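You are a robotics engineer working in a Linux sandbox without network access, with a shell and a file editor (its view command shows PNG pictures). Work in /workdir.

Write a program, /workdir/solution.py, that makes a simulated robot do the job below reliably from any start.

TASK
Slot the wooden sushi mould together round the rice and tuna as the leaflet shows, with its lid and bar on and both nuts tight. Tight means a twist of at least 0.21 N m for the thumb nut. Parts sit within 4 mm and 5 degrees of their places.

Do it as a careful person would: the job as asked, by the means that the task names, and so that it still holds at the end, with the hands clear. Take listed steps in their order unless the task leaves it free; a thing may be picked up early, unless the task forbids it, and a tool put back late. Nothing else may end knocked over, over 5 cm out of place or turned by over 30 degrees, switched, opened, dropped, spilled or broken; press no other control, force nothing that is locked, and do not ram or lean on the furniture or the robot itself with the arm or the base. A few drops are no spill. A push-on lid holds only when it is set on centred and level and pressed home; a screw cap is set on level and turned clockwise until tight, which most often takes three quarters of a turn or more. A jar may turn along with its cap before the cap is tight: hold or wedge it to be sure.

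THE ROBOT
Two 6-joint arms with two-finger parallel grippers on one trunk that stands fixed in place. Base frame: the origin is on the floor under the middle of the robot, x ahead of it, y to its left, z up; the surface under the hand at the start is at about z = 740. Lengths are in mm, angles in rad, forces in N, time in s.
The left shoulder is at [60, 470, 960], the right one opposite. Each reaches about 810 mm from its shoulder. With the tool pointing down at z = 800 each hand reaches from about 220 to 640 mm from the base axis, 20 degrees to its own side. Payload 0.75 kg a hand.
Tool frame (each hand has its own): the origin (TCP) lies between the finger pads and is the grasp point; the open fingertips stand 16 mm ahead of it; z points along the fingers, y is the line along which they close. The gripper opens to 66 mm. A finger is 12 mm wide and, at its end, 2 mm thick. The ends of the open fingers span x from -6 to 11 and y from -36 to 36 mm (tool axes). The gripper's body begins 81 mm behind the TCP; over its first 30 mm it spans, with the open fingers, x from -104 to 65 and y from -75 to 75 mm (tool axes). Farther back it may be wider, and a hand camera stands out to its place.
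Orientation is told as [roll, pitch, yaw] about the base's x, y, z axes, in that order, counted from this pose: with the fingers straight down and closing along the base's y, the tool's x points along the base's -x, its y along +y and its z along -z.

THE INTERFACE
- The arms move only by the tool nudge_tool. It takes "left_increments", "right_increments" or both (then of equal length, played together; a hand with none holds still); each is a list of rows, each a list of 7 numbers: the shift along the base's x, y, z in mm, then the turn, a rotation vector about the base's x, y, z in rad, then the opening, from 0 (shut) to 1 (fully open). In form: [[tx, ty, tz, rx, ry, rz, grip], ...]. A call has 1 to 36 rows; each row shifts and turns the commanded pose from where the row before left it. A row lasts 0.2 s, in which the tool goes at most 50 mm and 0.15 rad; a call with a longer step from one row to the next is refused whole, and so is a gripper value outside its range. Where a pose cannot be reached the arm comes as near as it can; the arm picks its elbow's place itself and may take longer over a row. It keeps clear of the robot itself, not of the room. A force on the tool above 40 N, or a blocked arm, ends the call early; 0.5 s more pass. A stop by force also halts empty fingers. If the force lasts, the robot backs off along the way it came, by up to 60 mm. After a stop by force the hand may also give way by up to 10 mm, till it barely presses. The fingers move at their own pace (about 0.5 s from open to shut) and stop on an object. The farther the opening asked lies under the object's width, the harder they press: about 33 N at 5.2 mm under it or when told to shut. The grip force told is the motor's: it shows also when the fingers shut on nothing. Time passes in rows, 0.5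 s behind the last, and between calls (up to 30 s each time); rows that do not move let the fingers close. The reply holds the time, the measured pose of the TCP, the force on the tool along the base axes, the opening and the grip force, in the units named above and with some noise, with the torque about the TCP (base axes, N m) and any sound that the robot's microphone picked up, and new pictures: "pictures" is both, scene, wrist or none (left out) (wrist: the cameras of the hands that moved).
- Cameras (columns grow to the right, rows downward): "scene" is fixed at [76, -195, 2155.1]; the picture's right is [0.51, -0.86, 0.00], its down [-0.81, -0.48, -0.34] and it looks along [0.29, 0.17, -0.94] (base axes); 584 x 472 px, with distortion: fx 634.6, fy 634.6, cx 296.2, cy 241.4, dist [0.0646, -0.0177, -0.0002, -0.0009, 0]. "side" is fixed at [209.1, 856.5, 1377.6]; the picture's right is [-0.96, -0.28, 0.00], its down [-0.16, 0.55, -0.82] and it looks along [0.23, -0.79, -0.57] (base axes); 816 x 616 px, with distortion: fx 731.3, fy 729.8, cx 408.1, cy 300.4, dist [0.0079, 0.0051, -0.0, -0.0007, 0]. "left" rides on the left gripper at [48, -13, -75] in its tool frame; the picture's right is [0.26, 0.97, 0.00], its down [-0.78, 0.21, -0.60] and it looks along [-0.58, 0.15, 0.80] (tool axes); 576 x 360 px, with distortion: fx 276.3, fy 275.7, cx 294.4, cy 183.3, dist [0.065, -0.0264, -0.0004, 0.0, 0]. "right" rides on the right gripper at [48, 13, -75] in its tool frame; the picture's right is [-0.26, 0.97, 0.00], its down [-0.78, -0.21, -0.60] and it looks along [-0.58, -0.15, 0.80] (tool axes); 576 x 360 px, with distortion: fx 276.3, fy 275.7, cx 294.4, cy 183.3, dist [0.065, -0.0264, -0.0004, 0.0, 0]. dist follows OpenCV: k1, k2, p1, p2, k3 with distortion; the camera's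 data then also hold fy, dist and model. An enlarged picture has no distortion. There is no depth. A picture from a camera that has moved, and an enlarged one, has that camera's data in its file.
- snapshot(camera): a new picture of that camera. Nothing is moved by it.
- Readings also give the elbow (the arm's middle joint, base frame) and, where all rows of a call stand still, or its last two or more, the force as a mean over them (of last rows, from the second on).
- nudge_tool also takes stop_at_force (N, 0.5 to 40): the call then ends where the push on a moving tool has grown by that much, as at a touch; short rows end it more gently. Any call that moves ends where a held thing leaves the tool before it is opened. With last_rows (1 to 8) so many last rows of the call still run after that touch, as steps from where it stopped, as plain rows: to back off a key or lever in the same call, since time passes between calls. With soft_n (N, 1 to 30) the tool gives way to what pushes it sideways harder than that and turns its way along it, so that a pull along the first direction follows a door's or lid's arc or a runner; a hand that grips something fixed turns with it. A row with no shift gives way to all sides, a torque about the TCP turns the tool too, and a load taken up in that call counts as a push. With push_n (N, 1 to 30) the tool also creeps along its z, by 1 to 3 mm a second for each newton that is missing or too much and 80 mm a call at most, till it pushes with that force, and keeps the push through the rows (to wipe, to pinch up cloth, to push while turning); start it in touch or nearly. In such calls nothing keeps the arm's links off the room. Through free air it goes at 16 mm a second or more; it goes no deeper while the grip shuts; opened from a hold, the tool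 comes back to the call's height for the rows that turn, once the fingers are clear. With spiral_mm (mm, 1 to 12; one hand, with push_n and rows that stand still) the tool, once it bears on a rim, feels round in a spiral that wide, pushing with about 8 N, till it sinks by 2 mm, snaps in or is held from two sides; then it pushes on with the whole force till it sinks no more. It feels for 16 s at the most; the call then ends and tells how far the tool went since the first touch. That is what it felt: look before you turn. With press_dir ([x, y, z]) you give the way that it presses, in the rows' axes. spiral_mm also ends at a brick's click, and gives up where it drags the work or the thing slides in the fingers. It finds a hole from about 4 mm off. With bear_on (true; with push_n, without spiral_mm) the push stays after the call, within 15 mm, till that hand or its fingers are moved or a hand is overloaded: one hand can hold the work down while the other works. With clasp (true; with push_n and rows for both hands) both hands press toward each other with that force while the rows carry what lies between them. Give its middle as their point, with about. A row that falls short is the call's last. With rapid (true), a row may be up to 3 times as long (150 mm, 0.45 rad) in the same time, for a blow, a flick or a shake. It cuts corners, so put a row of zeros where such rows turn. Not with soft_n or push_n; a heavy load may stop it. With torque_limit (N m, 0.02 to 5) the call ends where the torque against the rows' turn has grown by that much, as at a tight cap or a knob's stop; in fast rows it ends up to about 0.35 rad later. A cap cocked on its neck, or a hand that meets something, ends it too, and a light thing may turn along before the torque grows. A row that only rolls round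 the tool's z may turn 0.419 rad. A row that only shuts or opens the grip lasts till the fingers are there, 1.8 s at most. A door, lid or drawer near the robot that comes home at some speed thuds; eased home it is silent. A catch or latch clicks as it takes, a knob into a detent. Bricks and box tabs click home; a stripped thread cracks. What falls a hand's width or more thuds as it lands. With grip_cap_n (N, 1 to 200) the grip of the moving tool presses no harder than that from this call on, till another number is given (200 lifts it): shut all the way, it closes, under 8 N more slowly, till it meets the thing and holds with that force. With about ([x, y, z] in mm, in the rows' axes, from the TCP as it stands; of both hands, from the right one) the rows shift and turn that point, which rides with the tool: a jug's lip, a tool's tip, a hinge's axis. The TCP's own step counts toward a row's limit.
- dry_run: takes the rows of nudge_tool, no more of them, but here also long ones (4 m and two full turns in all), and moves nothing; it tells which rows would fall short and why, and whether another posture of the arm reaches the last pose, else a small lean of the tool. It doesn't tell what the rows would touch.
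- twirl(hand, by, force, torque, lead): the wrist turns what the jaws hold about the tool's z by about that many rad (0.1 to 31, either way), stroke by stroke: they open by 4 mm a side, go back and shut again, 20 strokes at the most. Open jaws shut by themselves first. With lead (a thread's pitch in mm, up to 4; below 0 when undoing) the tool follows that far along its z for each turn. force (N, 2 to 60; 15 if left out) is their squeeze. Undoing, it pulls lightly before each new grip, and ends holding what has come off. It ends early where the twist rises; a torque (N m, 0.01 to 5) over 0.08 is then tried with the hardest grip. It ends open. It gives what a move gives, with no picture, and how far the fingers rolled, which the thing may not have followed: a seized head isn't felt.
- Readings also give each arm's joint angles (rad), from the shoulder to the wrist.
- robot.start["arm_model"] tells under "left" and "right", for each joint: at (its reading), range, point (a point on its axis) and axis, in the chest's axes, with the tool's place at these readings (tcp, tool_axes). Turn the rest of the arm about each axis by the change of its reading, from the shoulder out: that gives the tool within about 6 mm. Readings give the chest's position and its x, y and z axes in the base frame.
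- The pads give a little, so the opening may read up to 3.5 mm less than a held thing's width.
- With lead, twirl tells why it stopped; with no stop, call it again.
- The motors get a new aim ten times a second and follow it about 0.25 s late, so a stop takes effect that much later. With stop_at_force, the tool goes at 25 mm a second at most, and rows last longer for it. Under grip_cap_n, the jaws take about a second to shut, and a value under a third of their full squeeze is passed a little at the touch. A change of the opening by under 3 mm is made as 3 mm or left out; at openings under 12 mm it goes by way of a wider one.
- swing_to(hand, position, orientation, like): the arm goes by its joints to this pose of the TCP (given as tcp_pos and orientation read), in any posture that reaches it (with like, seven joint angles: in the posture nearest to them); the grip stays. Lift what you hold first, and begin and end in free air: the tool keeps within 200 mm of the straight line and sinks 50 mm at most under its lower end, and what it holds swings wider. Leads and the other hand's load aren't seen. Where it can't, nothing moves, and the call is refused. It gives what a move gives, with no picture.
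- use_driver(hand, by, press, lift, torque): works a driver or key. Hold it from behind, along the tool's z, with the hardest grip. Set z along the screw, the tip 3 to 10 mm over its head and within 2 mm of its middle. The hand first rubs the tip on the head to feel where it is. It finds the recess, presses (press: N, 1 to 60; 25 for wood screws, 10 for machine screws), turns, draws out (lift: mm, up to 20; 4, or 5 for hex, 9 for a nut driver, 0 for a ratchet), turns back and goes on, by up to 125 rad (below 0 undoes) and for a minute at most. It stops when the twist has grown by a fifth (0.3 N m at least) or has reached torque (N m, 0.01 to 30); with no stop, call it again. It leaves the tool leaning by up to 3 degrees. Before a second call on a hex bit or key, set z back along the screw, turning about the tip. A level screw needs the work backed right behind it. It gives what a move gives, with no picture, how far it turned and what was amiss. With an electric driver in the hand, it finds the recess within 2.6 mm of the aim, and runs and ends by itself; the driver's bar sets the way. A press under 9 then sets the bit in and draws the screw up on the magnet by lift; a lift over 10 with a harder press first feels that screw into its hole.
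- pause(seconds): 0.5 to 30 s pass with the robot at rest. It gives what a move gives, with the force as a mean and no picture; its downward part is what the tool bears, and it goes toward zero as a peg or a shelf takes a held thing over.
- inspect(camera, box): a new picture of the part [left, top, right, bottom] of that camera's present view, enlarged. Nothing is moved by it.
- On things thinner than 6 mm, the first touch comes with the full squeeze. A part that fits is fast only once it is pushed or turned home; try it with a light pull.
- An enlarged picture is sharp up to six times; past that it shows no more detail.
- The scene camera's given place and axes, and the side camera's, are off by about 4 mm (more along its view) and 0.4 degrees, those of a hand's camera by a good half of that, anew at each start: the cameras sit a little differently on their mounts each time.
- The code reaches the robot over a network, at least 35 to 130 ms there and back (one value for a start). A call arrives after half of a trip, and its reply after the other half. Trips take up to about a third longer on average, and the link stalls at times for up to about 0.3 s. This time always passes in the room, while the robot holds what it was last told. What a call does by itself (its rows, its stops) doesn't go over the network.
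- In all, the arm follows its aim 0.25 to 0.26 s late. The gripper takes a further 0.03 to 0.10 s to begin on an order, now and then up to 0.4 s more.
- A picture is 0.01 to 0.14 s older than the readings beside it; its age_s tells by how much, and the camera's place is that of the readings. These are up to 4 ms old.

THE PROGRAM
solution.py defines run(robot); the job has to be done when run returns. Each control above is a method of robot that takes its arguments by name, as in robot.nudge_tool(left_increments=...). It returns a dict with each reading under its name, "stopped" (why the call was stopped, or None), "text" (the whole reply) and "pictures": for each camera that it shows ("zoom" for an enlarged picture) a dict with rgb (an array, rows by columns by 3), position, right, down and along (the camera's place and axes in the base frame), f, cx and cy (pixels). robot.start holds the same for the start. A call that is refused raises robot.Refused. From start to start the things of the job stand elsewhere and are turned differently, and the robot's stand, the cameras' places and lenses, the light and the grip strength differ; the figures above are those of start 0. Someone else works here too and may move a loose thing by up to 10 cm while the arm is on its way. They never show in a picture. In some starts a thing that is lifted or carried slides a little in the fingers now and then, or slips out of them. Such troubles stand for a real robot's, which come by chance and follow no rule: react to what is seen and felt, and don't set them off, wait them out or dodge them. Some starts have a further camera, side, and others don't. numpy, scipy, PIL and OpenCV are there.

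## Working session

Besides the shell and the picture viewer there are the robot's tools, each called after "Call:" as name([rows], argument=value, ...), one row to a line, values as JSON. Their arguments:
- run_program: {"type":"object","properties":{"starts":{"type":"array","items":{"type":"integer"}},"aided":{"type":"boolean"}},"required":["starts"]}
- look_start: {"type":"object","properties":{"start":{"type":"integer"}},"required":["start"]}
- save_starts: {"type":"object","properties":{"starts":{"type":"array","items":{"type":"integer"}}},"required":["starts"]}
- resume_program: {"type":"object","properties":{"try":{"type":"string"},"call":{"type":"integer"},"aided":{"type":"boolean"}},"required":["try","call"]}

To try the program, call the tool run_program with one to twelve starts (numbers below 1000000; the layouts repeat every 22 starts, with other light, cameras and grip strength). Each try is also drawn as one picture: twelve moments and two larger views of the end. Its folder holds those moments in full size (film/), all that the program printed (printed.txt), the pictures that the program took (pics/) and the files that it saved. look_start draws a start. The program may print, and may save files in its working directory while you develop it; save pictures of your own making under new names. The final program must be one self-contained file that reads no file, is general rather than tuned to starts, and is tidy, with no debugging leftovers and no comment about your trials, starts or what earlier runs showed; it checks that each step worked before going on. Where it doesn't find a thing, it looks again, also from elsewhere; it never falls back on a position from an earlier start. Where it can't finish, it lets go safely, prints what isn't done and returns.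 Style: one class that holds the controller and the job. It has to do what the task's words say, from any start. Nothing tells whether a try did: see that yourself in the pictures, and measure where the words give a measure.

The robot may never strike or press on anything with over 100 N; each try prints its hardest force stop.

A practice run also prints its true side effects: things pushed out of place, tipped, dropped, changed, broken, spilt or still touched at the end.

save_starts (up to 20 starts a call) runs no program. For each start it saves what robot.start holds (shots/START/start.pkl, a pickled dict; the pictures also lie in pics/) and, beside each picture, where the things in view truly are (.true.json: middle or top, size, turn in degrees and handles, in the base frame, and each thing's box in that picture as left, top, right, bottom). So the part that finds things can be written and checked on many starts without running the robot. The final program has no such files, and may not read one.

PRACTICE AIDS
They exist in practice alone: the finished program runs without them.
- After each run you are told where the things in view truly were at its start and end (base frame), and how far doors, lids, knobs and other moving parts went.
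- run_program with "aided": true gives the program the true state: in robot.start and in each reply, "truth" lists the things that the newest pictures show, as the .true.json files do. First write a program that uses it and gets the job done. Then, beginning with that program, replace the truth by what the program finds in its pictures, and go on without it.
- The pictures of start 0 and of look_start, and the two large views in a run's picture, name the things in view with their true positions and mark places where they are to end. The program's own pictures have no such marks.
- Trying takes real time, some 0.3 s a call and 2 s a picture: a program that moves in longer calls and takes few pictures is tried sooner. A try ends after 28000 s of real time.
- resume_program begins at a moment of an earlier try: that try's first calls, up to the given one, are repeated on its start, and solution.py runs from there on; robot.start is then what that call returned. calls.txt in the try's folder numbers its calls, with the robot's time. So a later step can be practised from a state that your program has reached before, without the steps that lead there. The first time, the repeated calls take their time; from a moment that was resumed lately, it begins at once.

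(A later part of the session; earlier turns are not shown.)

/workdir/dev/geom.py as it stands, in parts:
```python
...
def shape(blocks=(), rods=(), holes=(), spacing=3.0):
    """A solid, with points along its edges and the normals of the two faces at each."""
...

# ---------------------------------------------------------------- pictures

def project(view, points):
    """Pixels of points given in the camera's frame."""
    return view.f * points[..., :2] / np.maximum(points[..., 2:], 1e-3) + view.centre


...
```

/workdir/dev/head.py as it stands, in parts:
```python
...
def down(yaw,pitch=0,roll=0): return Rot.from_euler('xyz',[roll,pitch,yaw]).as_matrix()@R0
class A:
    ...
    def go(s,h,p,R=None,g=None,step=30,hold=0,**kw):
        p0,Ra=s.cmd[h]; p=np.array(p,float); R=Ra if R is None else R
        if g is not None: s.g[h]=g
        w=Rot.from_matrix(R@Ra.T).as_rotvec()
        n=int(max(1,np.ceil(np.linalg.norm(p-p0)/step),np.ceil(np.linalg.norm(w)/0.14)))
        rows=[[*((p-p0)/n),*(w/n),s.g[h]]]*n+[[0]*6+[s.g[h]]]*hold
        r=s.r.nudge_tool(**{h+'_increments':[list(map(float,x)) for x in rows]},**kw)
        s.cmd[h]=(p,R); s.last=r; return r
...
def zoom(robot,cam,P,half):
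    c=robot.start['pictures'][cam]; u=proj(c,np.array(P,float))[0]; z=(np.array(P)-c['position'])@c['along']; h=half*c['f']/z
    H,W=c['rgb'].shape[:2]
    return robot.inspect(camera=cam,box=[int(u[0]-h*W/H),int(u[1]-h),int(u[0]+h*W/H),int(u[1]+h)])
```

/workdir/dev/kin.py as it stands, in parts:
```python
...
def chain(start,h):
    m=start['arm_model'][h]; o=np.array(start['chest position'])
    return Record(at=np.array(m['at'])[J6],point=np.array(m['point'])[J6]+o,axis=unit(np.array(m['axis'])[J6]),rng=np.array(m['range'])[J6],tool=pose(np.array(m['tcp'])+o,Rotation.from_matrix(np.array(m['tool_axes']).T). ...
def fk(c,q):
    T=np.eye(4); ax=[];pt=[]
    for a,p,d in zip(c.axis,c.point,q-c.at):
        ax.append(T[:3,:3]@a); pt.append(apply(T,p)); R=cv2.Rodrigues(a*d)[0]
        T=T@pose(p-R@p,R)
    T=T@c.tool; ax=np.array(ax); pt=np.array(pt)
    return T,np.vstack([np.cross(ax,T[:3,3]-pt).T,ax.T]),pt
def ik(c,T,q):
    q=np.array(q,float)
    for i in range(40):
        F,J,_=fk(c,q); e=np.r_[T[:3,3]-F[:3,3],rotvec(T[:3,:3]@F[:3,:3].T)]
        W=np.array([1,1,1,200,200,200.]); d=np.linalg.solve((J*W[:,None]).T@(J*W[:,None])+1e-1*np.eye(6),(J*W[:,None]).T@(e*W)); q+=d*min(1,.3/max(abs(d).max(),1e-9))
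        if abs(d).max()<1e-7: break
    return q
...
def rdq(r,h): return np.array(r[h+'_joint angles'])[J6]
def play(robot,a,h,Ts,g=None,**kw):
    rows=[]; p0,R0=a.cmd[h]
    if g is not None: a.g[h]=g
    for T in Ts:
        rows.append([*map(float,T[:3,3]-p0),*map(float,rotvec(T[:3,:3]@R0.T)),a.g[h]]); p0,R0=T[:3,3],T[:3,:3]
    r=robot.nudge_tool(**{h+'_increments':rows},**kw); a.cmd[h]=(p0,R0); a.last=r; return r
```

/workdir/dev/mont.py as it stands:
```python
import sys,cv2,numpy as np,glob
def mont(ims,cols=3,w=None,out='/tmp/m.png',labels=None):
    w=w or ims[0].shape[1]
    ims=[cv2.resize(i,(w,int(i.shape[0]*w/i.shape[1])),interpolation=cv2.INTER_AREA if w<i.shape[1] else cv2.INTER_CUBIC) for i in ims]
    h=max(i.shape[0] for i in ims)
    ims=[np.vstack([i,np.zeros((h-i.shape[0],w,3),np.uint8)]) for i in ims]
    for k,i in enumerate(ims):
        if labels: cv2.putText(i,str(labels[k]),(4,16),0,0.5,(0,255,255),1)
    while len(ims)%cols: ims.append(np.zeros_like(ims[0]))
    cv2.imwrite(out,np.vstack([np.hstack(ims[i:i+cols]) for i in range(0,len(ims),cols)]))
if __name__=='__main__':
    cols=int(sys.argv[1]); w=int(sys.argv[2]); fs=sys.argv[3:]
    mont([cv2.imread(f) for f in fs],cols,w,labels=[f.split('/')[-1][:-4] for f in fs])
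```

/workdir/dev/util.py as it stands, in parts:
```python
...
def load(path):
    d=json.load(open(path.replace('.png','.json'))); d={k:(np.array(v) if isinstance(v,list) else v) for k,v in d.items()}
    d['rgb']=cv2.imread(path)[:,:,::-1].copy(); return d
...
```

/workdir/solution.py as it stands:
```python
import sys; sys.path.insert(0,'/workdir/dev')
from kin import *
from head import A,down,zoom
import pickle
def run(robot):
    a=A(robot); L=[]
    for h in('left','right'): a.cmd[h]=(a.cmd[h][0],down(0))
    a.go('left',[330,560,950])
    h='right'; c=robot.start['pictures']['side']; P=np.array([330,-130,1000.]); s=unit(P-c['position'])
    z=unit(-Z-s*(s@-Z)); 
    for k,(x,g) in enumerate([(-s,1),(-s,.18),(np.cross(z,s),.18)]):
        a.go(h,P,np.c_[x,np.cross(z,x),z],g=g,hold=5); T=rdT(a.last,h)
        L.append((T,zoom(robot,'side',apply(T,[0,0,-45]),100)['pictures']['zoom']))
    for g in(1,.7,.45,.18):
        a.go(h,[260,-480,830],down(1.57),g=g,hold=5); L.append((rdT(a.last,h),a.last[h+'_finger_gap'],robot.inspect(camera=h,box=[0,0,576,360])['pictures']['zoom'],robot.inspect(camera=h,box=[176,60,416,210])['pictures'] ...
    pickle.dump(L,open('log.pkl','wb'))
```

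View /tmp/m.png

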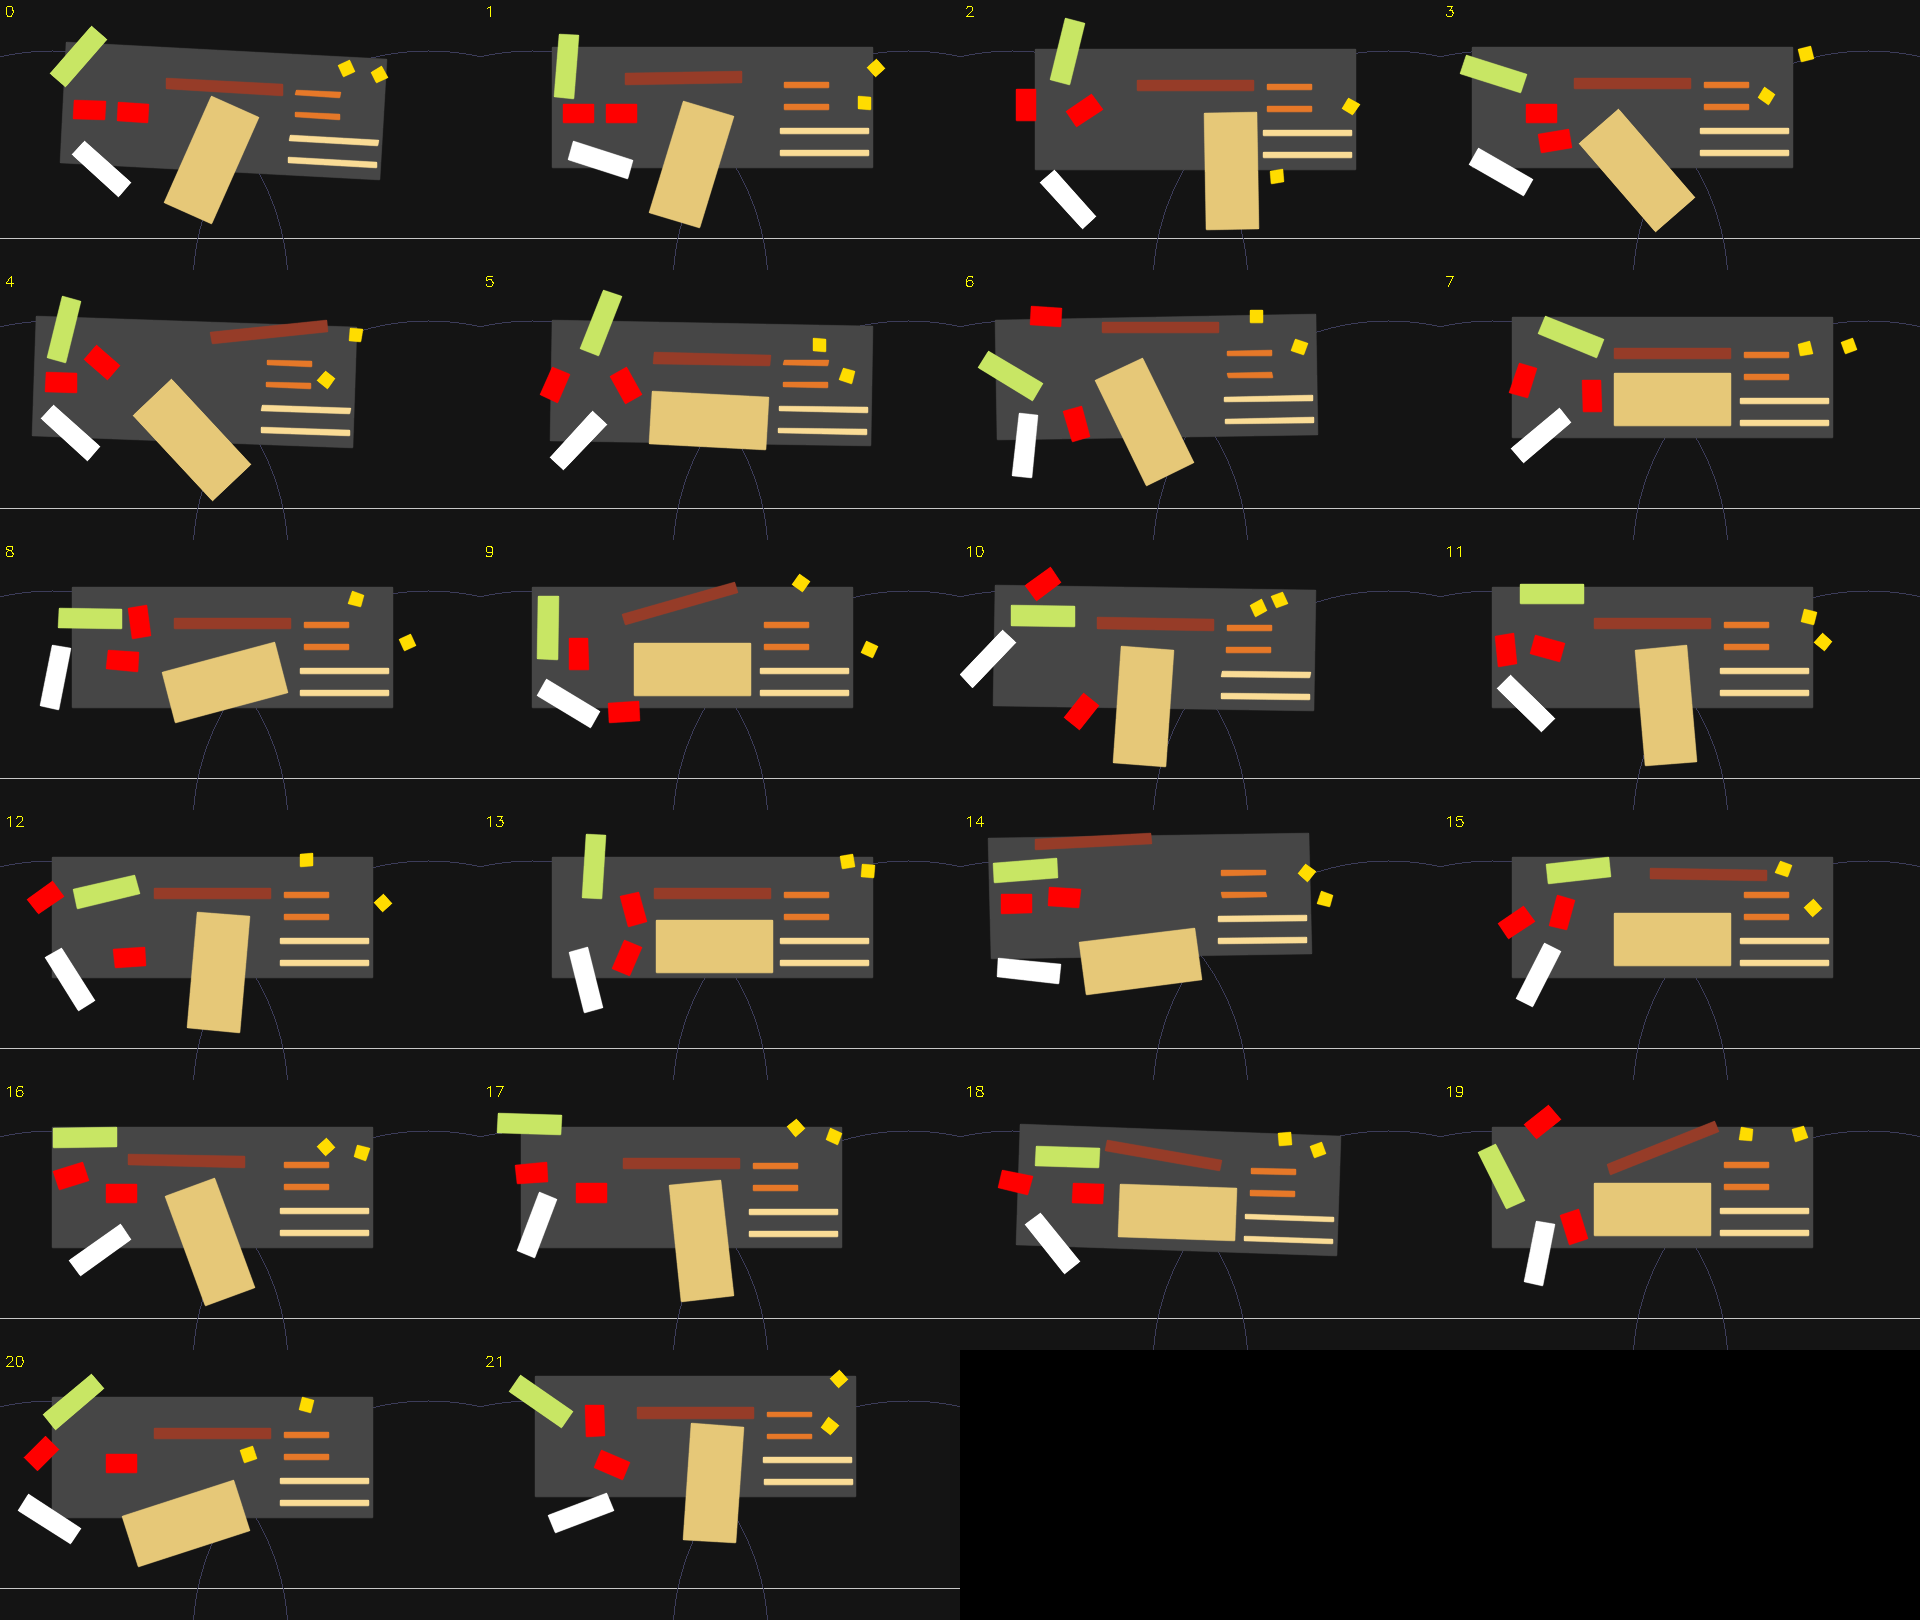

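```bash
cd /workdir
mkdir -p dev/src; cat > dev/src/a_geometry.py <<'E'
import itertools
from types import SimpleNamespace as Record

import cv2
import numpy as np
from scipy.spatial.transform import Rotation

X, Y, Z = np.eye(3)
SIGNS = np.array(list(itertools.product((-1, 1), repeat=3)))


# ------------------------------------------------------------------ poses (4 x 4, mm)

def pose(place=(0, 0, 0), turn=(0, 0, 0)):
    """The pose with this origin and this rotation vector or matrix."""
    out, turn = np.eye(4), np.array(turn, float)
    out[:3, :3] = turn if turn.ndim == 2 else cv2.Rodrigues(turn)[0]
    out[:3, 3] = place
    return out


def inverse(frame):
    return pose(-frame[:3, :3].T @ frame[:3, 3], frame[:3, :3].T)


def rotvec(matrix):
    return Rotation.from_matrix(matrix[:3, :3]).as_rotvec()


def offset(start, end):
    """Shift and turn from one pose to another, in the axes of the first."""
    step = inverse(start) @ end
    return np.r_[step[:3, 3], rotvec(step)]


def moved(frame, step):
    """The pose after a shift and turn in its own axes."""
    return frame @ pose(step[:3], step[3:])


def carried(frame):
    """The matrix that takes small steps of a parent to those of this child frame."""
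    back = frame[:3, :3].T
    return np.block([[back, back @ np.cross(frame[:3, 3], np.eye(3))], [np.zeros((3, 3)), back]])


def apply(frame, points):
    return np.asarray(points, float) @ frame[:3, :3].T + frame[:3, 3]


def norm(vectors):
    return np.linalg.norm(vectors, axis=-1)


def unit(vectors):
    return vectors / (norm(vectors)[..., None] + 1e-12)


def heading(vector):
    return np.arctan2(vector[1], vector[0])


def wrap(angle, period=2 * np.pi):
    return (angle + period / 2) % period - period / 2


def spread(shift, turn):
    """The covariance of a pose, from deviations in mm and degrees."""
    return np.diag(np.r_[np.ones(3) * shift, np.ones(3) * np.radians(turn)] ** 2)


# ------------------------------------------------------------------ solids and their edges

SPACING = 2.5


def strung(start, end):
    """Evenly spaced points between two ends."""
    count = max(1, round(norm(end - start) / SPACING))
    return start + np.outer((np.arange(count) + 0.5) / count, end - start)


def wedge(corners, bevel=0.0):
    """A convex six-sided piece, from its corners in the order of SIGNS."""
    planes, edges = {}, []
    for axis, sign in itertools.product(range(3), (-1, 1)):
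        face = corners[SIGNS[:, axis] == sign]
        normal = unit(np.cross(face[3] - face[0], face[2] - face[1]))
        normal *= np.sign(normal @ (face.mean(0) - corners.mean(0)))
        planes[axis, sign] = np.r_[normal, -normal @ face.mean(0)]
    for one, two in itertools.combinations(planes, 2):
        if one[0] != two[0]:
            start, end = corners[(SIGNS[:, one[0]] == one[1]) & (SIGNS[:, two[0]] == two[1])]
            trim = (bevel + 0.3) * unit(end - start)
            edges.append([[*point, *planes[one][:3], *planes[two][:3]] for point in strung(start + trim, end - trim)])
    return Record(planes=np.array(list(planes.values())), edges=edges, bevel=bevel, corners=corners, round=False)


def block(length, width, bottom, top, x=0.0, y=0.0, bevel=0.0):
    return wedge((x, y, (bottom + top) / 2) + SIGNS * (length, width, top - bottom) / 2, bevel)


def rod(diameter, bottom, top, x=0.0, bevel=0.0):
    """An upright cylinder."""
    count = max(16, round(np.pi * diameter / SPACING))
    angles = np.arange(count) * 2 * np.pi / count
    radials = np.c_[np.cos(angles), np.sin(angles), np.zeros(count)]
    sides = np.c_[radials, -diameter / 2 * np.cos(np.pi / count) - x * radials[:, 0]]
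    edges = [[[*(diameter / 2 * radial + (x, 0, height)), *end, *radial] for radial in arc]
             for height, end in ((bottom, -Z), (top, Z)) for arc in np.array_split(radials, 4)]
    return Record(planes=np.r_[sides, [[0, 0, -1, bottom], [0, 0, 1, -top]]], edges=edges, bevel=bevel,
                  corners=block(diameter, diameter, bottom, top, x).corners, round=True)


def clearance(model, points):
    """About how far each point lies outside the solid (below zero: inside)."""
    return np.min([(points @ piece.planes[:, :3].T + piece.planes[:, 3]).max(-1) for piece in model.pieces], 0)


def solid(pieces, holes=()):
    """A solid, with points along its edges and the normals of the two faces at each."""
    model = Record(pieces=pieces)
    edges = [(edge, piece.bevel, index >= len(pieces)) for index, piece in enumerate([*pieces, *holes])
             for edge in piece.edges]
    rows = np.array([[*row, bevel, bore, number] for number, (edge, bevel, bore) in enumerate(edges) for row in edge])
    points, first, second, bore = rows[:, :3], rows[:, 3:6], rows[:, 6:9], rows[:, 10] > 0
    probes = points + 0.2 * np.array([first - second, second - first, first + second])
    keep = (clearance(model, probes) > 0).all(0) | bore
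    model.points, model.first, model.second = points[keep], first[keep], np.where(bore[:, None], -second, second)[keep]
    model.bevel, model.bore, model.edge = rows[keep, 9], bore[keep], rows[keep, 11].astype(int)
    corners = np.concatenate([piece.corners for piece in pieces])
    model.low, model.high = corners.min(0), corners.max(0)
    model.middle, model.size = (model.low + model.high) / 2, model.high - model.low
    return model


def hides(model, eye, points, margin=0.0):
    """Which of the points the solid, grown by the margin, hides from the eye (all in its frame)."""
    hidden = np.zeros(len(points), bool)
    for piece in model.pieces:
        normals, levels = piece.planes[:, :3], piece.planes[:, 3] - margin + 0.3 * piece.bevel
        start, slope = points @ normals.T + levels, (eye - points) @ normals.T
        share = -start / np.where(np.abs(slope) < 1e-9, 1e-9, slope)
        entering = slope <= -1e-9
        hidden |= np.where(entering, share, 0).max(1) < np.where(entering, 1, share).min(1).clip(max=1)
    return hidden


def outline(model, eye):
    """The edges that face the eye: points, directions, outward normals and the number of each edge."""
    sight = unit(eye - model.points)
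    facing = np.c_[(sight * model.first).sum(1), (sight * model.second).sum(1)]
    along, normal = unit(np.cross(model.first, model.second)), unit(model.first + model.second)
    grazing = unit(np.cross(along, sight))
    grazing *= np.sign((grazing * normal).sum(1))[:, None]
    normal = np.where((facing.min(1) < 0.05)[:, None] & ~model.bore[:, None], grazing, normal)
    points = model.points + model.bevel[:, None] * (normal - model.first - model.second)
    keep = np.where(model.bore, facing[:, 0], facing.max(1)) > 0.05
    parts = [np.c_[points, along, normal, model.edge][keep]]
    for piece in model.pieces:
        middle, half = piece.corners.mean(0), np.ptp(piece.corners, axis=0) / 2
        away = norm((eye - middle)[:2])
        for side in (-1, 1) if piece.round and away > 1.2 * half[0] else ():
            radial = pose(turn=Z * (heading(eye - middle) + side * np.arccos(half[0] / away)))[:3, 0]
            flank, reach = middle + half[0] * radial, Z * (half[2] - piece.bevel - 0.5)
            number = model.edge.max() + len(parts)
            parts.append([[*point, *Z, *radial, number] for point in strung(flank - reach, flank + reach)])
    rows = np.concatenate(parts)
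    rows = rows[~hides(model, eye, rows[:, :3] + 0.3 * rows[:, 6:9], -0.1)]
    return rows[:, :3], rows[:, 3:6], rows[:, 6:9], rows[:, 9].astype(int)
E
cat > dev/src/b_vision.py <<'E'


# ------------------------------------------------------------------ finding a solid's edges in a picture

def picture_frame(picture):
    axes = np.c_[picture['right'], picture['down'], picture['along']]
    return pose(picture['position'], Rotation.from_matrix(axes).as_matrix())


def make_view(picture):
    """An undistorted picture, with the logarithm of its colours so that edges count by contrast."""
    image = cv2.GaussianBlur(np.log(picture['rgb'].astype(np.float32) + 25), (0, 0), 0.9)
    return Record(rgb=picture['rgb'], image=image, frame=picture_frame(picture), f=picture['f'],
                  centre=np.array([picture['cx'], picture['cy']]), size=np.array(image.shape[1::-1]))


def project(view, points):
    """Pixels of points given in the camera's frame."""
    return view.f * points[..., :2] / np.maximum(points[..., 2:], 1e-3) + view.centre


def in_picture(view, points, border=3):
    pixels = project(view, points)
    return (points[..., 2] > 20) & ((pixels > border) & (pixels < view.size - 1 - border)).all(-1)


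def sample(image, pixels):
    flat = pixels.astype(np.float32).reshape(len(pixels), -1, 2)
    values = cv2.remap(image, flat[..., 0], flat[..., 1], cv2.INTER_LINEAR, borderMode=cv2.BORDER_REPLICATE)
    return values.reshape(pixels.shape[:-1] + image.shape[2:])


def crossings(view, frame, points, along):
    """Pixels of edge points, the way across the edge at each, and how far a step of the solid moves it that way."""
    seen = apply(frame, points)
    pixels = project(view, seen)
    across = unit(project(view, apply(frame, points + 0.1 * along)) - pixels)[:, ::-1] * (-1, 1)
    slope = np.c_[across * view.f, -((pixels - view.centre) * across).sum(1)] / seen[:, 2:] @ frame[:3, :3]
    return pixels, across, np.c_[slope, np.cross(points, slope)]


def edge_strengths(view, pixels, across, steps):
    """How clearly (0 to 1) an edge of the expected direction lies at each step across."""
    lines = pixels[:, None] + steps[None, :, None] * across[:, None]
    aside = across[:, None, ::-1] * (-2.5, 2.5)
    one, two, three = (np.gradient(sample(view.image, lines + side * aside), steps[1] - steps[0], axis=1)
                       for side in (-1, 0, 1))
    power = (((one + two + three) / 3) ** 2).sum(2)
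    agreed = np.maximum((one * three).sum(2), 0)
    peak = (power > np.roll(power, 1, 1)) & (power >= np.roll(power, -1, 1))
    peak[:, [0, -1]] = False
    return peak * agreed / (agreed + 0.025 ** 2)


def fit_edges(view, frame, doubt, edges, random):
    """Fits a solid's pose in the camera's frame, given a guess and its covariance.

    Many guesses climb to ever sharper edges at once, and the best is refined. The result tells
    the pose, its covariance, and the share of the edges that the picture bears out.
    """
    points, along, _, number = edges
    guess, firmness, rows = frame, np.linalg.inv(doubt), np.arange(len(points))
    noise = 0.6 ** 2 + np.bincount(number)[number] * (0.3 * view.f / apply(frame, points)[:, 2]).clip(0.3) ** 2
    for stage in range(3):
        pixels, across, jacobian = crossings(view, frame, points, along)
        blur = np.percentile(np.sqrt(((jacobian @ doubt) * jacobian).sum(1)), 90)
        blur = min(blur, (25.0, max(blur / 4, 1.0), 1.0)[stage])
        reach = round(3 * blur) + 4
        steps = np.arange(-reach, reach + 0.1, 0.5)
        strength = edge_strengths(view, pixels, across, steps)
        count = int(np.clip(12 * blur ** 2, 1, 400)) if blur > 1 else 1
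        home = offset(frame, guess)
        tries = random.multivariate_normal(np.zeros(6), doubt, count) * (1.0, 0.3, 0.0)[stage]
        tries[0] = 0
        for width in [w for w in (8.0, 4.0, 2.0) if w < blur] + [1.2, 0.8]:
            kernel = np.exp(-0.5 * ((steps[:, None] - steps) / width) ** 2)
            mass = strength @ kernel
            pull = ((strength * steps) @ kernel - mass * steps) / (mass + 0.25)
            gain = np.linalg.inv(0.6 * (jacobian.T / noise) @ jacobian + firmness)
            for _ in range(5):
                index = (2 * (tries @ jacobian.T + reach) + 0.5).astype(int).clip(0, len(steps) - 1)
                tries += ((pull[rows, index] / noise) @ jacobian - (tries - home) @ firmness) @ gain
        found = mass[rows, index].clip(max=1)
        share = 1 / np.sqrt(np.bincount(number)[number])
        best = np.argmax(found @ share - 0.25 * (((tries - home) @ firmness) * (tries - home)).sum(1))
        frame = moved(frame, tries[best])
    weight = found[best] / (found[best] + 0.25) / noise
    return Record(frame=frame, doubt=np.linalg.inv((jacobian.T * weight) @ jacobian + firmness),
                  support=found[best] @ share / share.sum(), found=found[best], pixels=pixels)
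E
cat > dev/build.py <<'E'
import glob,sys
open('/workdir/dev/main.py','w').write(''.join(open(f).read() for f in sorted(glob.glob('/workdir/dev/src/*.py'))))
E
python dev/build.py; cat > dev/fingerfit.py <<'E'
import sys; sys.path.insert(0,'/workdir/dev')
from main import *
import pickle, scipy.optimize as so
from mont import mont
np.set_printoptions(precision=2,suppress=True,linewidth=160)
def undist(c):
    c=dict(c); K=np.array([[c['f'],0,c['cx']],[0,c['fy'],c['cy']],[0,0,1]]); K2=K.copy(); K2[1,1]=c['f']
    c['rgb']=cv2.undistort(c['rgb'],K,c['dist'],None,K2); return c
def rdT(r,h): return pose(r[h+'_tcp_pos'],Rotation.from_euler('xyz',r[h+'_orientation']).as_matrix()@np.diag([-1.,1,-1]))
L=pickle.load(open('/workdir/runs/011_start7/log.pkl','rb'))
# hand-picked corners (montage px, 760 wide) in the tip zooms
pts={'L+':[(847,250),(923,702-472),(994,1157-944),(1071,1609-1416)],'L-':[(883,320),(956,774-472),(1023,1231-944),(1096,1686-1416)],
'R+':[(1427,102),(1335,598-472),(1255,1090-944),(1172,1582-1416)],'R-':[(1432,189),(1344,682-472),(1269,1172-944)],
'R+out':[(1440,98),(1347,594-472),(1268,1086-944),(1185,1578-1416)]}
for k,us in pts.items():
    sg=-1 if k[0]=='L' else 1
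    def res(p):
        o=[]
        for (T,gap,full,z),u in zip(L[3:],us):
            v=make_view(z); C=inverse(T)@v.frame
            o+=list(project(v,apply(inverse(C),p+Y*sg*gap/2))-((np.array(u)-(760,0)+.5)*576/760-.5))
        return o
    r=so.least_squares(res,[0,0,16.]); print(k,r.x,np.abs(r.fun).max())
print([l[1] for l in L[3:]], inverse(L[3][0])@make_view(L[3][2]).frame)
E
python dev/fingerfit.py
```

```text
L+ [10.96  1.74 15.03] 1.2674693745462946
L- [ 1.05  1.69 15.14] 0.8512502299218454
R+ [11.21  1.67 14.74] 2.1962301442472807
R- [ 1.56  1.44 14.27] 1.5051116566492908
R+out [11.07  3.08 15.28] 2.1962579257834705
[65.6, 46.6, 29.6, 11.6] [[ -0.26  -0.77  -0.58  48.47]
 [  0.97  -0.21  -0.15  13.24]
 [ -0.    -0.6    0.8  -75.45]
 [  0.     0.     0.     1.  ]]
```

```bash
cd /workdir; cat > dev/fingerfit2.py <<'E'
exec(open('/workdir/dev/fingerfit.py').read().split('# hand-picked')[0])
rng=np.random.default_rng(0)
def finger(p,sg,gap):
    xl,xh,zt,t,sl,sh,si,so_=p; h=28
    c=np.array([[ (xh+sh*h*(z<0)) if x>0 else (xl-sl*h*(z<0)), sg*(gap/2+((t+so_*h*(z<0)) if y>0 else si*h*(z<0))), zt-h*(z<0)] for x,y,z in SIGNS])
    return wedge(c)
def both(p,gap): return solid([finger(p,s,gap) for s in(-1,1)])
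def edges(p,gap,eye,sel=None):
    e=outline(both(p,gap),eye); k=e[0][:,2]>p[2]-26
    return [a[k] for a in e]
def draw(v,frame,P,im=None,k=1.5,col=(0,255,0)):
    im=cv2.resize(v.rgb[:,:,::-1],None,fx=k,fy=k,interpolation=cv2.INTER_CUBIC) if im is None else im
    for u in (project(v,apply(frame,P))+.5)*k-.5:
        if abs(u).max()<1e4: cv2.circle(im,(int(u[0]*16),int(u[1]*16)),20,col,-1,cv2.LINE_AA,4)
    return im
# silhouette lines picked from pictures by edge search, fitted through param + mount
p0=np.array([1.2,11,15,1.6,.45,.25,.13,.42]); m0=np.array([0,1.7,0,0,0,0.])
views=[(make_view(v),inverse(make_view(v).frame)@T,gap) for T,gap,full,z in L[3:] for v in(full,z)]
x=np.r_[p0,m0]
def corners_pts(x,gap,idx):
    M=both(x[:8],gap); return M
for it,R in enumerate((14,10,6,4,3,2,2)):
    meas=[]
    for v,F,gap in views:
        Fr=moved(F,x[8:]); M=both(x[:8],gap); P,A,N,num=outline(M,inverse(Fr)[:3,3])
        k=(P[:,2]>x[2]-26)&in_picture(v,apply(Fr,P))
        sil=~hides(M,inverse(Fr)[:3,3],P+.3*N+200*unit(P-inverse(Fr)[:3,3]))
        k&=sil; P,A,num=P[k],A[k],num[k]
        u,n,J=crossings(v,Fr,P,A); st=np.arange(-R*v.f/280,R*v.f/280+.1,.5); s=edge_strengths(v,u,n,st)
        w=s*np.exp(-.5*(st/st[-1]*1.5)**2); d=st[w.argmax(1)]; ok=s.max(1)>.7
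        # express P as a blend of the piece's corners
        W=[];side=[]
        for q,nn in zip(P,num):
            pc=M.pieces[int(q[1]>0)]; best=min(((norm(np.cross(q-a,unit(b-a))),i,j) for (i,a),(j,b) in itertools.combinations(enumerate(pc.corners),2)))
            _,i,j=best; a,b=pc.corners[[i,j]]; t=(q-a)@(b-a)/norm(b-a)**2; w8=np.zeros(8); w8[i]=1-t; w8[j]=t; W.append(w8); side.append(int(q[1]>0))
        meas.append((v,F,gap,np.array(W)[ok],np.array(side)[ok],(u+d[:,None]*n)[ok],n[ok]))
    def res(x):
        o=[]
        for v,F,gap,W,side,u,n in meas:
            C=np.array([finger(x[:8],s,gap).corners for s in(-1,1)]); P=np.einsum('nk,nkd->nd',W,C[side])
            o+=list(((project(v,apply(moved(F,x[8:]),P))-u)*n).sum(1)*280/v.f)
        return np.r_[o,(x[:8]-p0)/[1,1,1,1,.3,.3,.3,.3]*.3,(x[8:]-m0)/[.3,3,.3,.004,.004,.004]]
    r=so.least_squares(res,x,loss='soft_l1',f_scale=.4,max_nfev=8); x=r.x; print(x,np.sqrt(np.mean(r.fun**2)))
ims=[]
for v,F,gap in views:
    Fr=moved(F,x[8:]); ims.append(draw(v,Fr,edges(x[:8],gap,inverse(Fr)[:3,3])[0]))
mont(ims[:2]+ims[-2:],2)
D=[]
for s in range(40):
    st=pickle.load(open(f'/workdir/shots/{s}/start.pkl','rb'))
    for h in('left','right'):
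        v=make_view(undist(st['pictures'][h])); F=inverse(v.frame)@rdT(st,h); gap=66
        e=edges(x[:8],gap,inverse(F)[:3,3]); f=fit_edges(v,F,spread(2.5,.25),e,rng); D.append([*offset(F,f.frame)[:3],f.support])
D=np.array(D); print(np.median(D[::2],0),np.median(D[1::2],0),D.std(0),D[:,3].min())
E
python dev/fingerfit2.py
```

```text
[ 1.2  11.01 15.    1.6   0.38  0.21  0.11  0.45  0.01  1.67  0.    0.   -0.    0.  ] 0.5447571002691102
[ 1.1  11.04 15.17  1.76  0.34  0.19  0.09  0.46 -0.    1.56  0.   -0.   -0.   -0.  ] 0.4179863979662702
[ 1.1  11.02 15.24  1.74  0.34  0.19  0.09  0.47 -0.    1.56  0.   -0.   -0.   -0.  ] 0.40913545368490156
[ 1.1  11.03 15.2   1.75  0.34  0.19  0.09  0.47 -0.    1.56  0.   -0.   -0.   -0.  ] 0.41055281836244767
[ 1.11 11.01 15.23  1.76  0.34  0.19  0.09  0.47 -0.    1.56  0.   -0.   -0.   -0.  ] 0.39968362943229113
[ 1.11 11.02 15.21  1.78  0.34  0.19  0.09  0.46 -0.    1.57  0.   -0.   -0.   -0.  ] 0.4085610491675742
[ 1.11 11.02 15.23  1.77  0.34  0.19  0.09  0.46 -0.    1.56  0.   -0.   -0.   -0.  ] 0.40661397216390704
[-2.26  0.1   0.45  0.79] [-2.29 -0.28  0.52  0.77] [2.09 1.58 2.08 0.09] 0.3236937646957917
```

View /tmp/m.png

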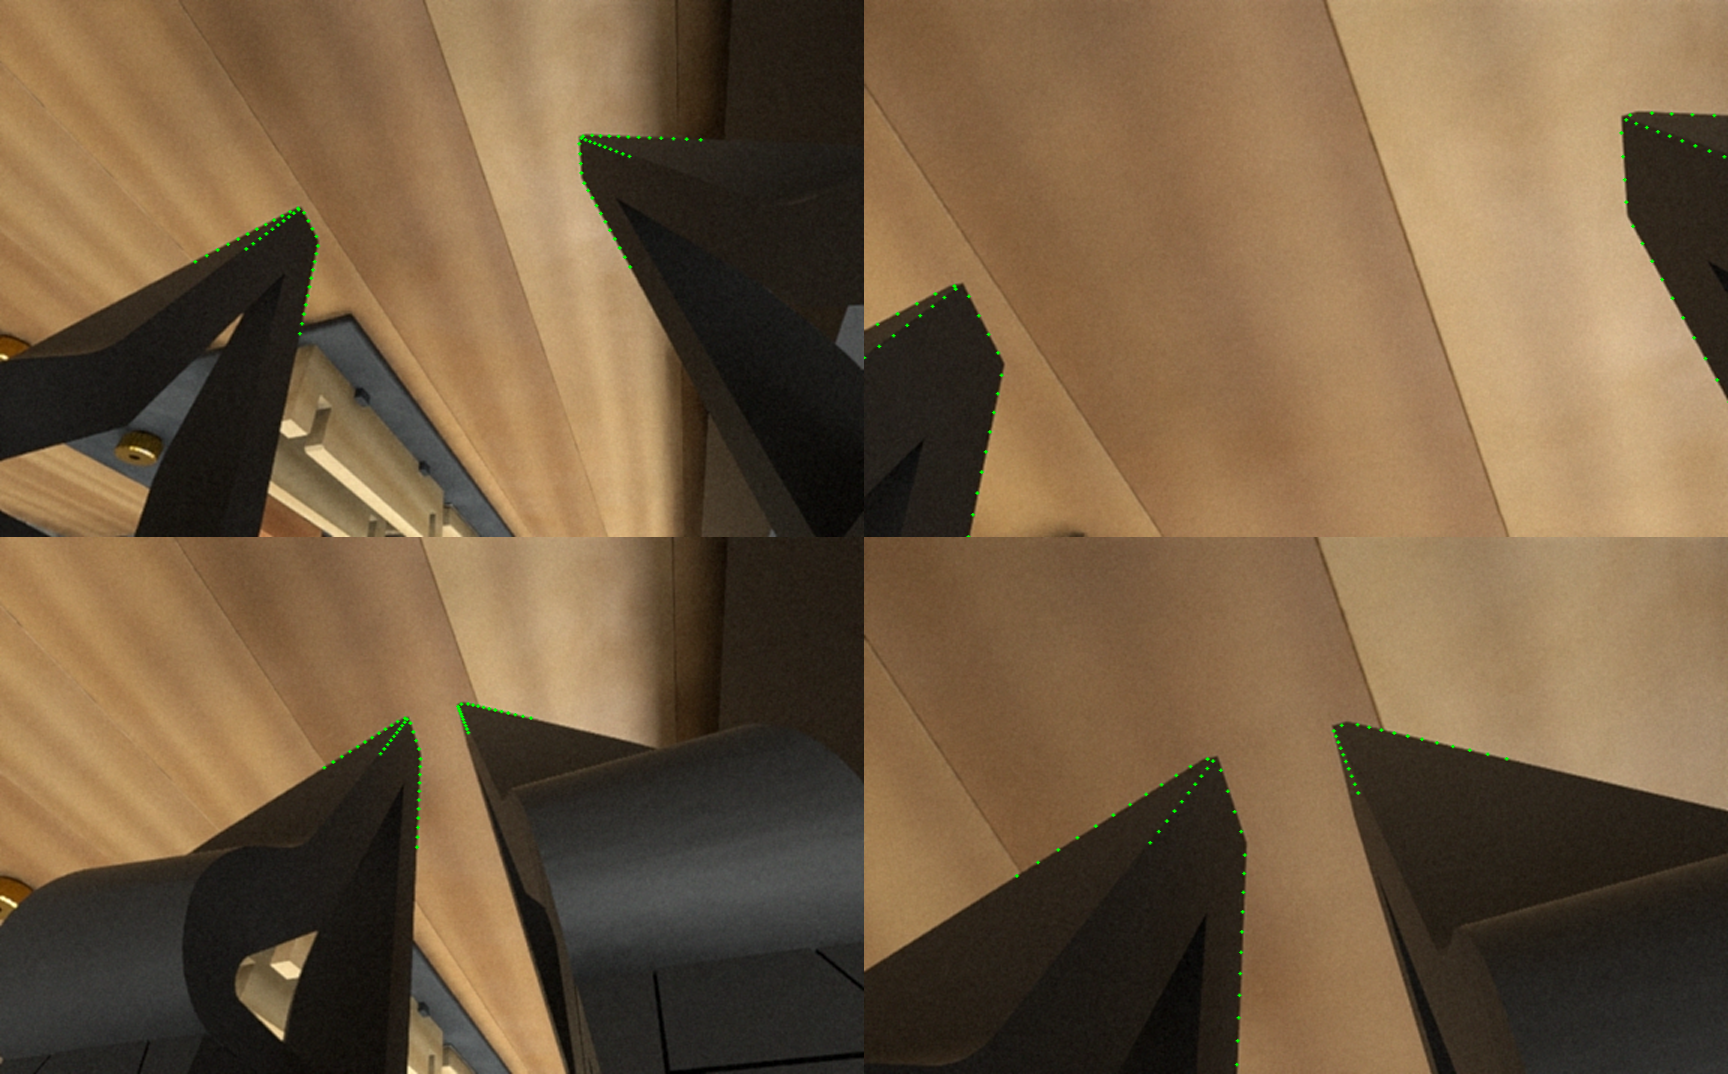

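```bash
cd /workdir
cat > solution.py <<'E'
import sys; sys.path.insert(0,'/workdir/dev')
from kin import *
from head import A,down,zoom
import pickle
def run(robot):
    a=A(robot); L=[]; rng=np.random.default_rng(1)
    for h in('left','right'): a.cmd[h]=(a.cmd[h][0],down(0))
    PARK={'left':[150,760,1050],'right':[150,-760,1050]}
    def park(h):
        s=1 if h=='left' else -1
        a.go(h,[380,s*470,1050],down(0),step=45); a.go(h,PARK[h],down(s*1.2),step=45)
    for h in PARK: park(h)
    for cam in('scene','side'):
        H,W=robot.start['pictures'][cam]['rgb'].shape[:2]
        L.append((cam,a.last,robot.inspect(camera=cam,box=[0,0,W,H])['pictures']['zoom']))
        for P in([400,60,780],[420,-230,770],[560,-280,770],[380,340,760],[560,380,760],[570,50,760]):
            try: L.append((cam,a.last,zoom(robot,cam,P,150)['pictures']['zoom']))
            except robot.Refused as e: print(e)
    for h in PARK:
        s=1 if h=='left' else -1; c=chain(robot.start,h); q=rdq(robot.start,h)
        a.go(h,[380,s*470,1050],down(0),step=45)
        n=0
        while n<26:
            aim=np.array([rng.uniform(350,520),s*rng.uniform(-100,330),760]); yaw=rng.uniform(-2.2,2.2)-s*.6
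            p=aim+[-110*np.cos(yaw),-110*np.sin(yaw),rng.uniform(175,240)]
            rad=unit((p-[60,s*470,0])*[1,1,0]); R=pose(turn=np.cross(rad,Z)*rng.uniform(-.1,.5)+rad*rng.uniform(-.15,.15))[:3,:3]@down(yaw)
            T=pose(p,R); q2=ik(c,T,rdq(robot.start,h))
            if np.abs(offset(fk(c,q2)[0],T)).max()>.1 or abs(q2[5])>2.8 or q2[2]<.35 or p[0]<260 or np.hypot(*(p[:2]-[60,s*470]))<280: continue
            q1=ik(c,pose(*a.cmd[h]),rdq(a.last,h)); k=int(np.abs(q2-q1).sum()/.12)+4
            Ts=[fk(c,q1+(q2-q1)*t)[0] for t in np.arange(1,k+1)/k]+[T]*3
            if min(t[2,3] for t in Ts)<930: continue
            for i in range(0,len(Ts),36): play(robot,a,h,Ts[i:i+36])
            L.append((h,a.last,robot.inspect(camera=h,box=[0,0,576,360])['pictures']['zoom'],T,q2-q1)); n+=1
        a.go(h,a.cmd[h][0]+[0,0,60]); q1=ik(c,pose(*a.cmd[h]),rdq(a.last,h)); q2=ik(c,pose([380,s*470,1050],down(0)),rdq(robot.start,h))
        play(robot,a,h,[fk(c,q1+(q2-q1)*t)[0] for t in np.arange(1,37)/36]); park(h)
    pickle.dump((robot.start,L),open('log.pkl','wb'))
E
```

```text
(no output)
```

Call:
run_program(starts=[0,7,11,5], aided=true)

```text
start 0: the program ran to its end; ended at 388 s after 145 calls; force stops 1, the hardest at 42 N; side effects: none; picture: runs/012_start0/film.png
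truly, at the start (base frame, mm): mould base middle [374.0, 71.0, 815.0], turned 156.0 degrees; rice bar middle [353.0, 347.0, 760.0], turned 48.0 degrees; tuna slice middle [500.0, 376.0, 754.0], turned -93.0 degrees; tuna slice middle [494.0, 268.0, 754.0], turned -93.0 degrees; long wall middle [369.0, -232.0, 774.0], turned -93.0 degrees; long wall middle [424.0, -235.0, 774.0], turned -93.0 degrees; end wall middle [486.0, -193.0, 774.0], turned -93.0 degrees; end wall middle [541.0, -195.0, 774.0], turned -93.0 degrees; mould lid middle [634.0, 404.0, 765.0], turned -41.0 degrees; clamp bar middle [558.0, 39.0, 756.0], turned -93.0 degrees; thumb nut middle [604.0, -266.0, 757.0], turned -157.0 degrees; thumb nut middle [588.0, -348.0, 757.0], turned -64.0 degrees; black cutting board middle [498.0, 42.0, 748.0], turned -93.0 degrees
truly, at the end (base frame, mm): mould base middle [374.0, 71.0, 815.0], turned 156.0 degrees; rice bar middle [353.0, 347.0, 760.0], turned 48.0 degrees; tuna slice middle [500.0, 376.0, 754.0], turned -93.0 degrees; tuna slice middle [494.0, 268.0, 754.0], turned -93.0 degrees; long wall middle [369.0, -232.0, 774.0], turned -93.0 degrees; long wall middle [424.0, -235.0, 774.0], turned -93.0 degrees; end wall middle [486.0, -193.0, 774.0], turned -93.0 degrees; end wall middle [541.0, -195.0, 774.0], turned -93.0 degrees; mould lid middle [634.0, 404.0, 765.0], turned -41.0 degrees; clamp bar middle [558.0, 39.0, 756.0], turned -93.0 degrees; thumb nut middle [604.0, -266.0, 757.0], turned -157.0 degrees; thumb nut middle [588.0, -348.0, 757.0], turned -64.0 degrees

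start 7: the program ran to its end; ended at 401 s after 145 calls; force stops 1, the hardest at 46 N; side effects: none; picture: runs/012_start7/film.png
truly, at the start (base frame, mm): mould base middle [452.0, 20.0, 815.0], turned -90.0 degrees; rice bar middle [362.0, 347.0, 761.0], turned -50.0 degrees; tuna slice middle [499.0, 392.0, 754.0], turned 162.0 degrees; tuna slice middle [460.0, 220.0, 754.0], turned 1.0 degrees; long wall middle [392.0, -260.0, 774.0], turned -90.0 degrees; long wall middle [447.0, -260.0, 774.0], turned -90.0 degrees; end wall middle [507.0, -215.0, 774.0], turned -90.0 degrees; end wall middle [562.0, -215.0, 774.0], turned -90.0 degrees; mould lid middle [608.0, 273.0, 765.0], turned -112.0 degrees; clamp bar middle [567.0, 20.0, 756.0], turned -90.0 degrees; thumb nut middle [578.0, -313.0, 757.0], turned -77.0 degrees; thumb nut middle [585.0, -423.0, 748.0], turned 110.0 degrees; black cutting board middle [507.0, 20.0, 748.0], turned -90.0 degrees
truly, at the end (base frame, mm): mould base middle [452.0, 20.0, 815.0], turned -90.0 degrees; rice bar middle [362.0, 347.0, 761.0], turned -50.0 degrees; tuna slice middle [499.0, 392.0, 754.0], turned 162.0 degrees; tuna slice middle [460.0, 220.0, 754.0], turned 1.0 degrees; long wall middle [392.0, -260.0, 774.0], turned -90.0 degrees; long wall middle [447.0, -260.0, 774.0], turned -90.0 degrees; end wall middle [507.0, -215.0, 774.0], turned -90.0 degrees; end wall middle [562.0, -215.0, 774.0], turned -90.0 degrees; mould lid middle [608.0, 273.0, 765.0], turned -112.0 degrees; clamp bar middle [567.0, 20.0, 756.0], turned -90.0 degrees; thumb nut middle [578.0, -313.0, 757.0], turned -77.0 degrees; thumb nut middle [585.0, -423.0, 748.0], turned 110.0 degrees

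start 11: the program ran to its end; ended at 395 s after 145 calls; force stops 1, the hardest at 43 N; side effects: none; picture: runs/012_start11/film.png
truly, at the start (base frame, mm): mould base middle [361.0, 35.0, 815.0], turned 5.0 degrees; rice bar middle [367.0, 385.0, 761.0], turned 46.0 degrees; tuna slice middle [500.0, 435.0, 754.0], turned -173.0 degrees; tuna slice middle [503.0, 331.0, 754.0], turned 75.0 degrees; long wall middle [392.0, -210.0, 774.0], turned -90.0 degrees; long wall middle [447.0, -210.0, 774.0], turned -90.0 degrees; end wall middle [507.0, -165.0, 774.0], turned -90.0 degrees; end wall middle [562.0, -165.0, 774.0], turned -90.0 degrees; mould lid middle [640.0, 321.0, 765.0], turned -90.0 degrees; clamp bar middle [567.0, 70.0, 756.0], turned -90.0 degrees; thumb nut middle [582.0, -323.0, 757.0], turned -104.0 degrees; thumb nut middle [520.0, -358.0, 748.0], turned -39.0 degrees; black cutting board middle [507.0, 70.0, 748.0], turned -90.0 degrees
truly, at the end (base frame, mm): mould base middle [361.0, 35.0, 815.0], turned 5.0 degrees; rice bar middle [367.0, 385.0, 761.0], turned 46.0 degrees; tuna slice middle [500.0, 435.0, 754.0], turned -173.0 degrees; tuna slice middle [503.0, 331.0, 754.0], turned 75.0 degrees; long wall middle [392.0, -210.0, 774.0], turned -90.0 degrees; long wall middle [447.0, -210.0, 774.0], turned -90.0 degrees; end wall middle [507.0, -165.0, 774.0], turned -90.0 degrees; end wall middle [562.0, -165.0, 774.0], turned -90.0 degrees; mould lid middle [640.0, 321.0, 765.0], turned -90.0 degrees; clamp bar middle [567.0, 70.0, 756.0], turned -90.0 degrees; thumb nut middle [582.0, -323.0, 757.0], turned -104.0 degrees; thumb nut middle [520.0, -358.0, 748.0], turned -39.0 degrees

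start 5: the program ran to its end; ended at 397 s after 145 calls; force stops 1, the hardest at 48 N; side effects: none; picture: runs/012_start5/film.png
truly, at the start (base frame, mm): mould base middle [398.0, 27.0, 815.0], turned -93.0 degrees; rice bar middle [348.0, 354.0, 761.0], turned 137.0 degrees; tuna slice middle [488.0, 412.0, 754.0], turned -24.0 degrees; tuna slice middle [486.0, 235.0, 754.0], turned 29.0 degrees; long wall middle [372.0, -257.0, 774.0], turned -91.0 degrees; long wall middle [427.0, -258.0, 774.0], turned -91.0 degrees; end wall middle [488.0, -214.0, 774.0], turned -91.0 degrees; end wall middle [543.0, -215.0, 774.0], turned -91.0 degrees; mould lid middle [643.0, 298.0, 765.0], turned -21.0 degrees; clamp bar middle [552.0, 20.0, 756.0], turned -91.0 degrees; thumb nut middle [588.0, -249.0, 757.0], turned 87.0 degrees; thumb nut middle [511.0, -318.0, 757.0], turned 163.0 degrees; black cutting board middle [492.0, 21.0, 748.0], turned -91.0 degrees
truly, at the end (base frame, mm): mould base middle [398.0, 27.0, 815.0], turned -93.0 degrees; rice bar middle [348.0, 354.0, 761.0], turned 137.0 degrees; tuna slice middle [488.0, 412.0, 754.0], turned -24.0 degrees; tuna slice middle [486.0, 235.0, 754.0], turned 29.0 degrees; long wall middle [372.0, -257.0, 774.0], turned -91.0 degrees; long wall middle [427.0, -258.0, 774.0], turned -91.0 degrees; end wall middle [488.0, -214.0, 774.0], turned -91.0 degrees; end wall middle [543.0, -215.0, 774.0], turned -91.0 degrees; mould lid middle [643.0, 298.0, 765.0], turned -21.0 degrees; clamp bar middle [552.0, 20.0, 756.0], turned -91.0 degrees; thumb nut middle [588.0, -249.0, 757.0], turned 87.0 degrees; thumb nut middle [511.0, -318.0, 757.0], turned 163.0 degrees
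```

```bash
ls /workdir/runs
```

```text
003_start0
004_start0
005_start0
006_start7
007_start11
007_start21
007_start5
007_start6
008_start7
009_start7
010_start7
011_start7
012_start0
012_start11
012_start5
012_start7
```

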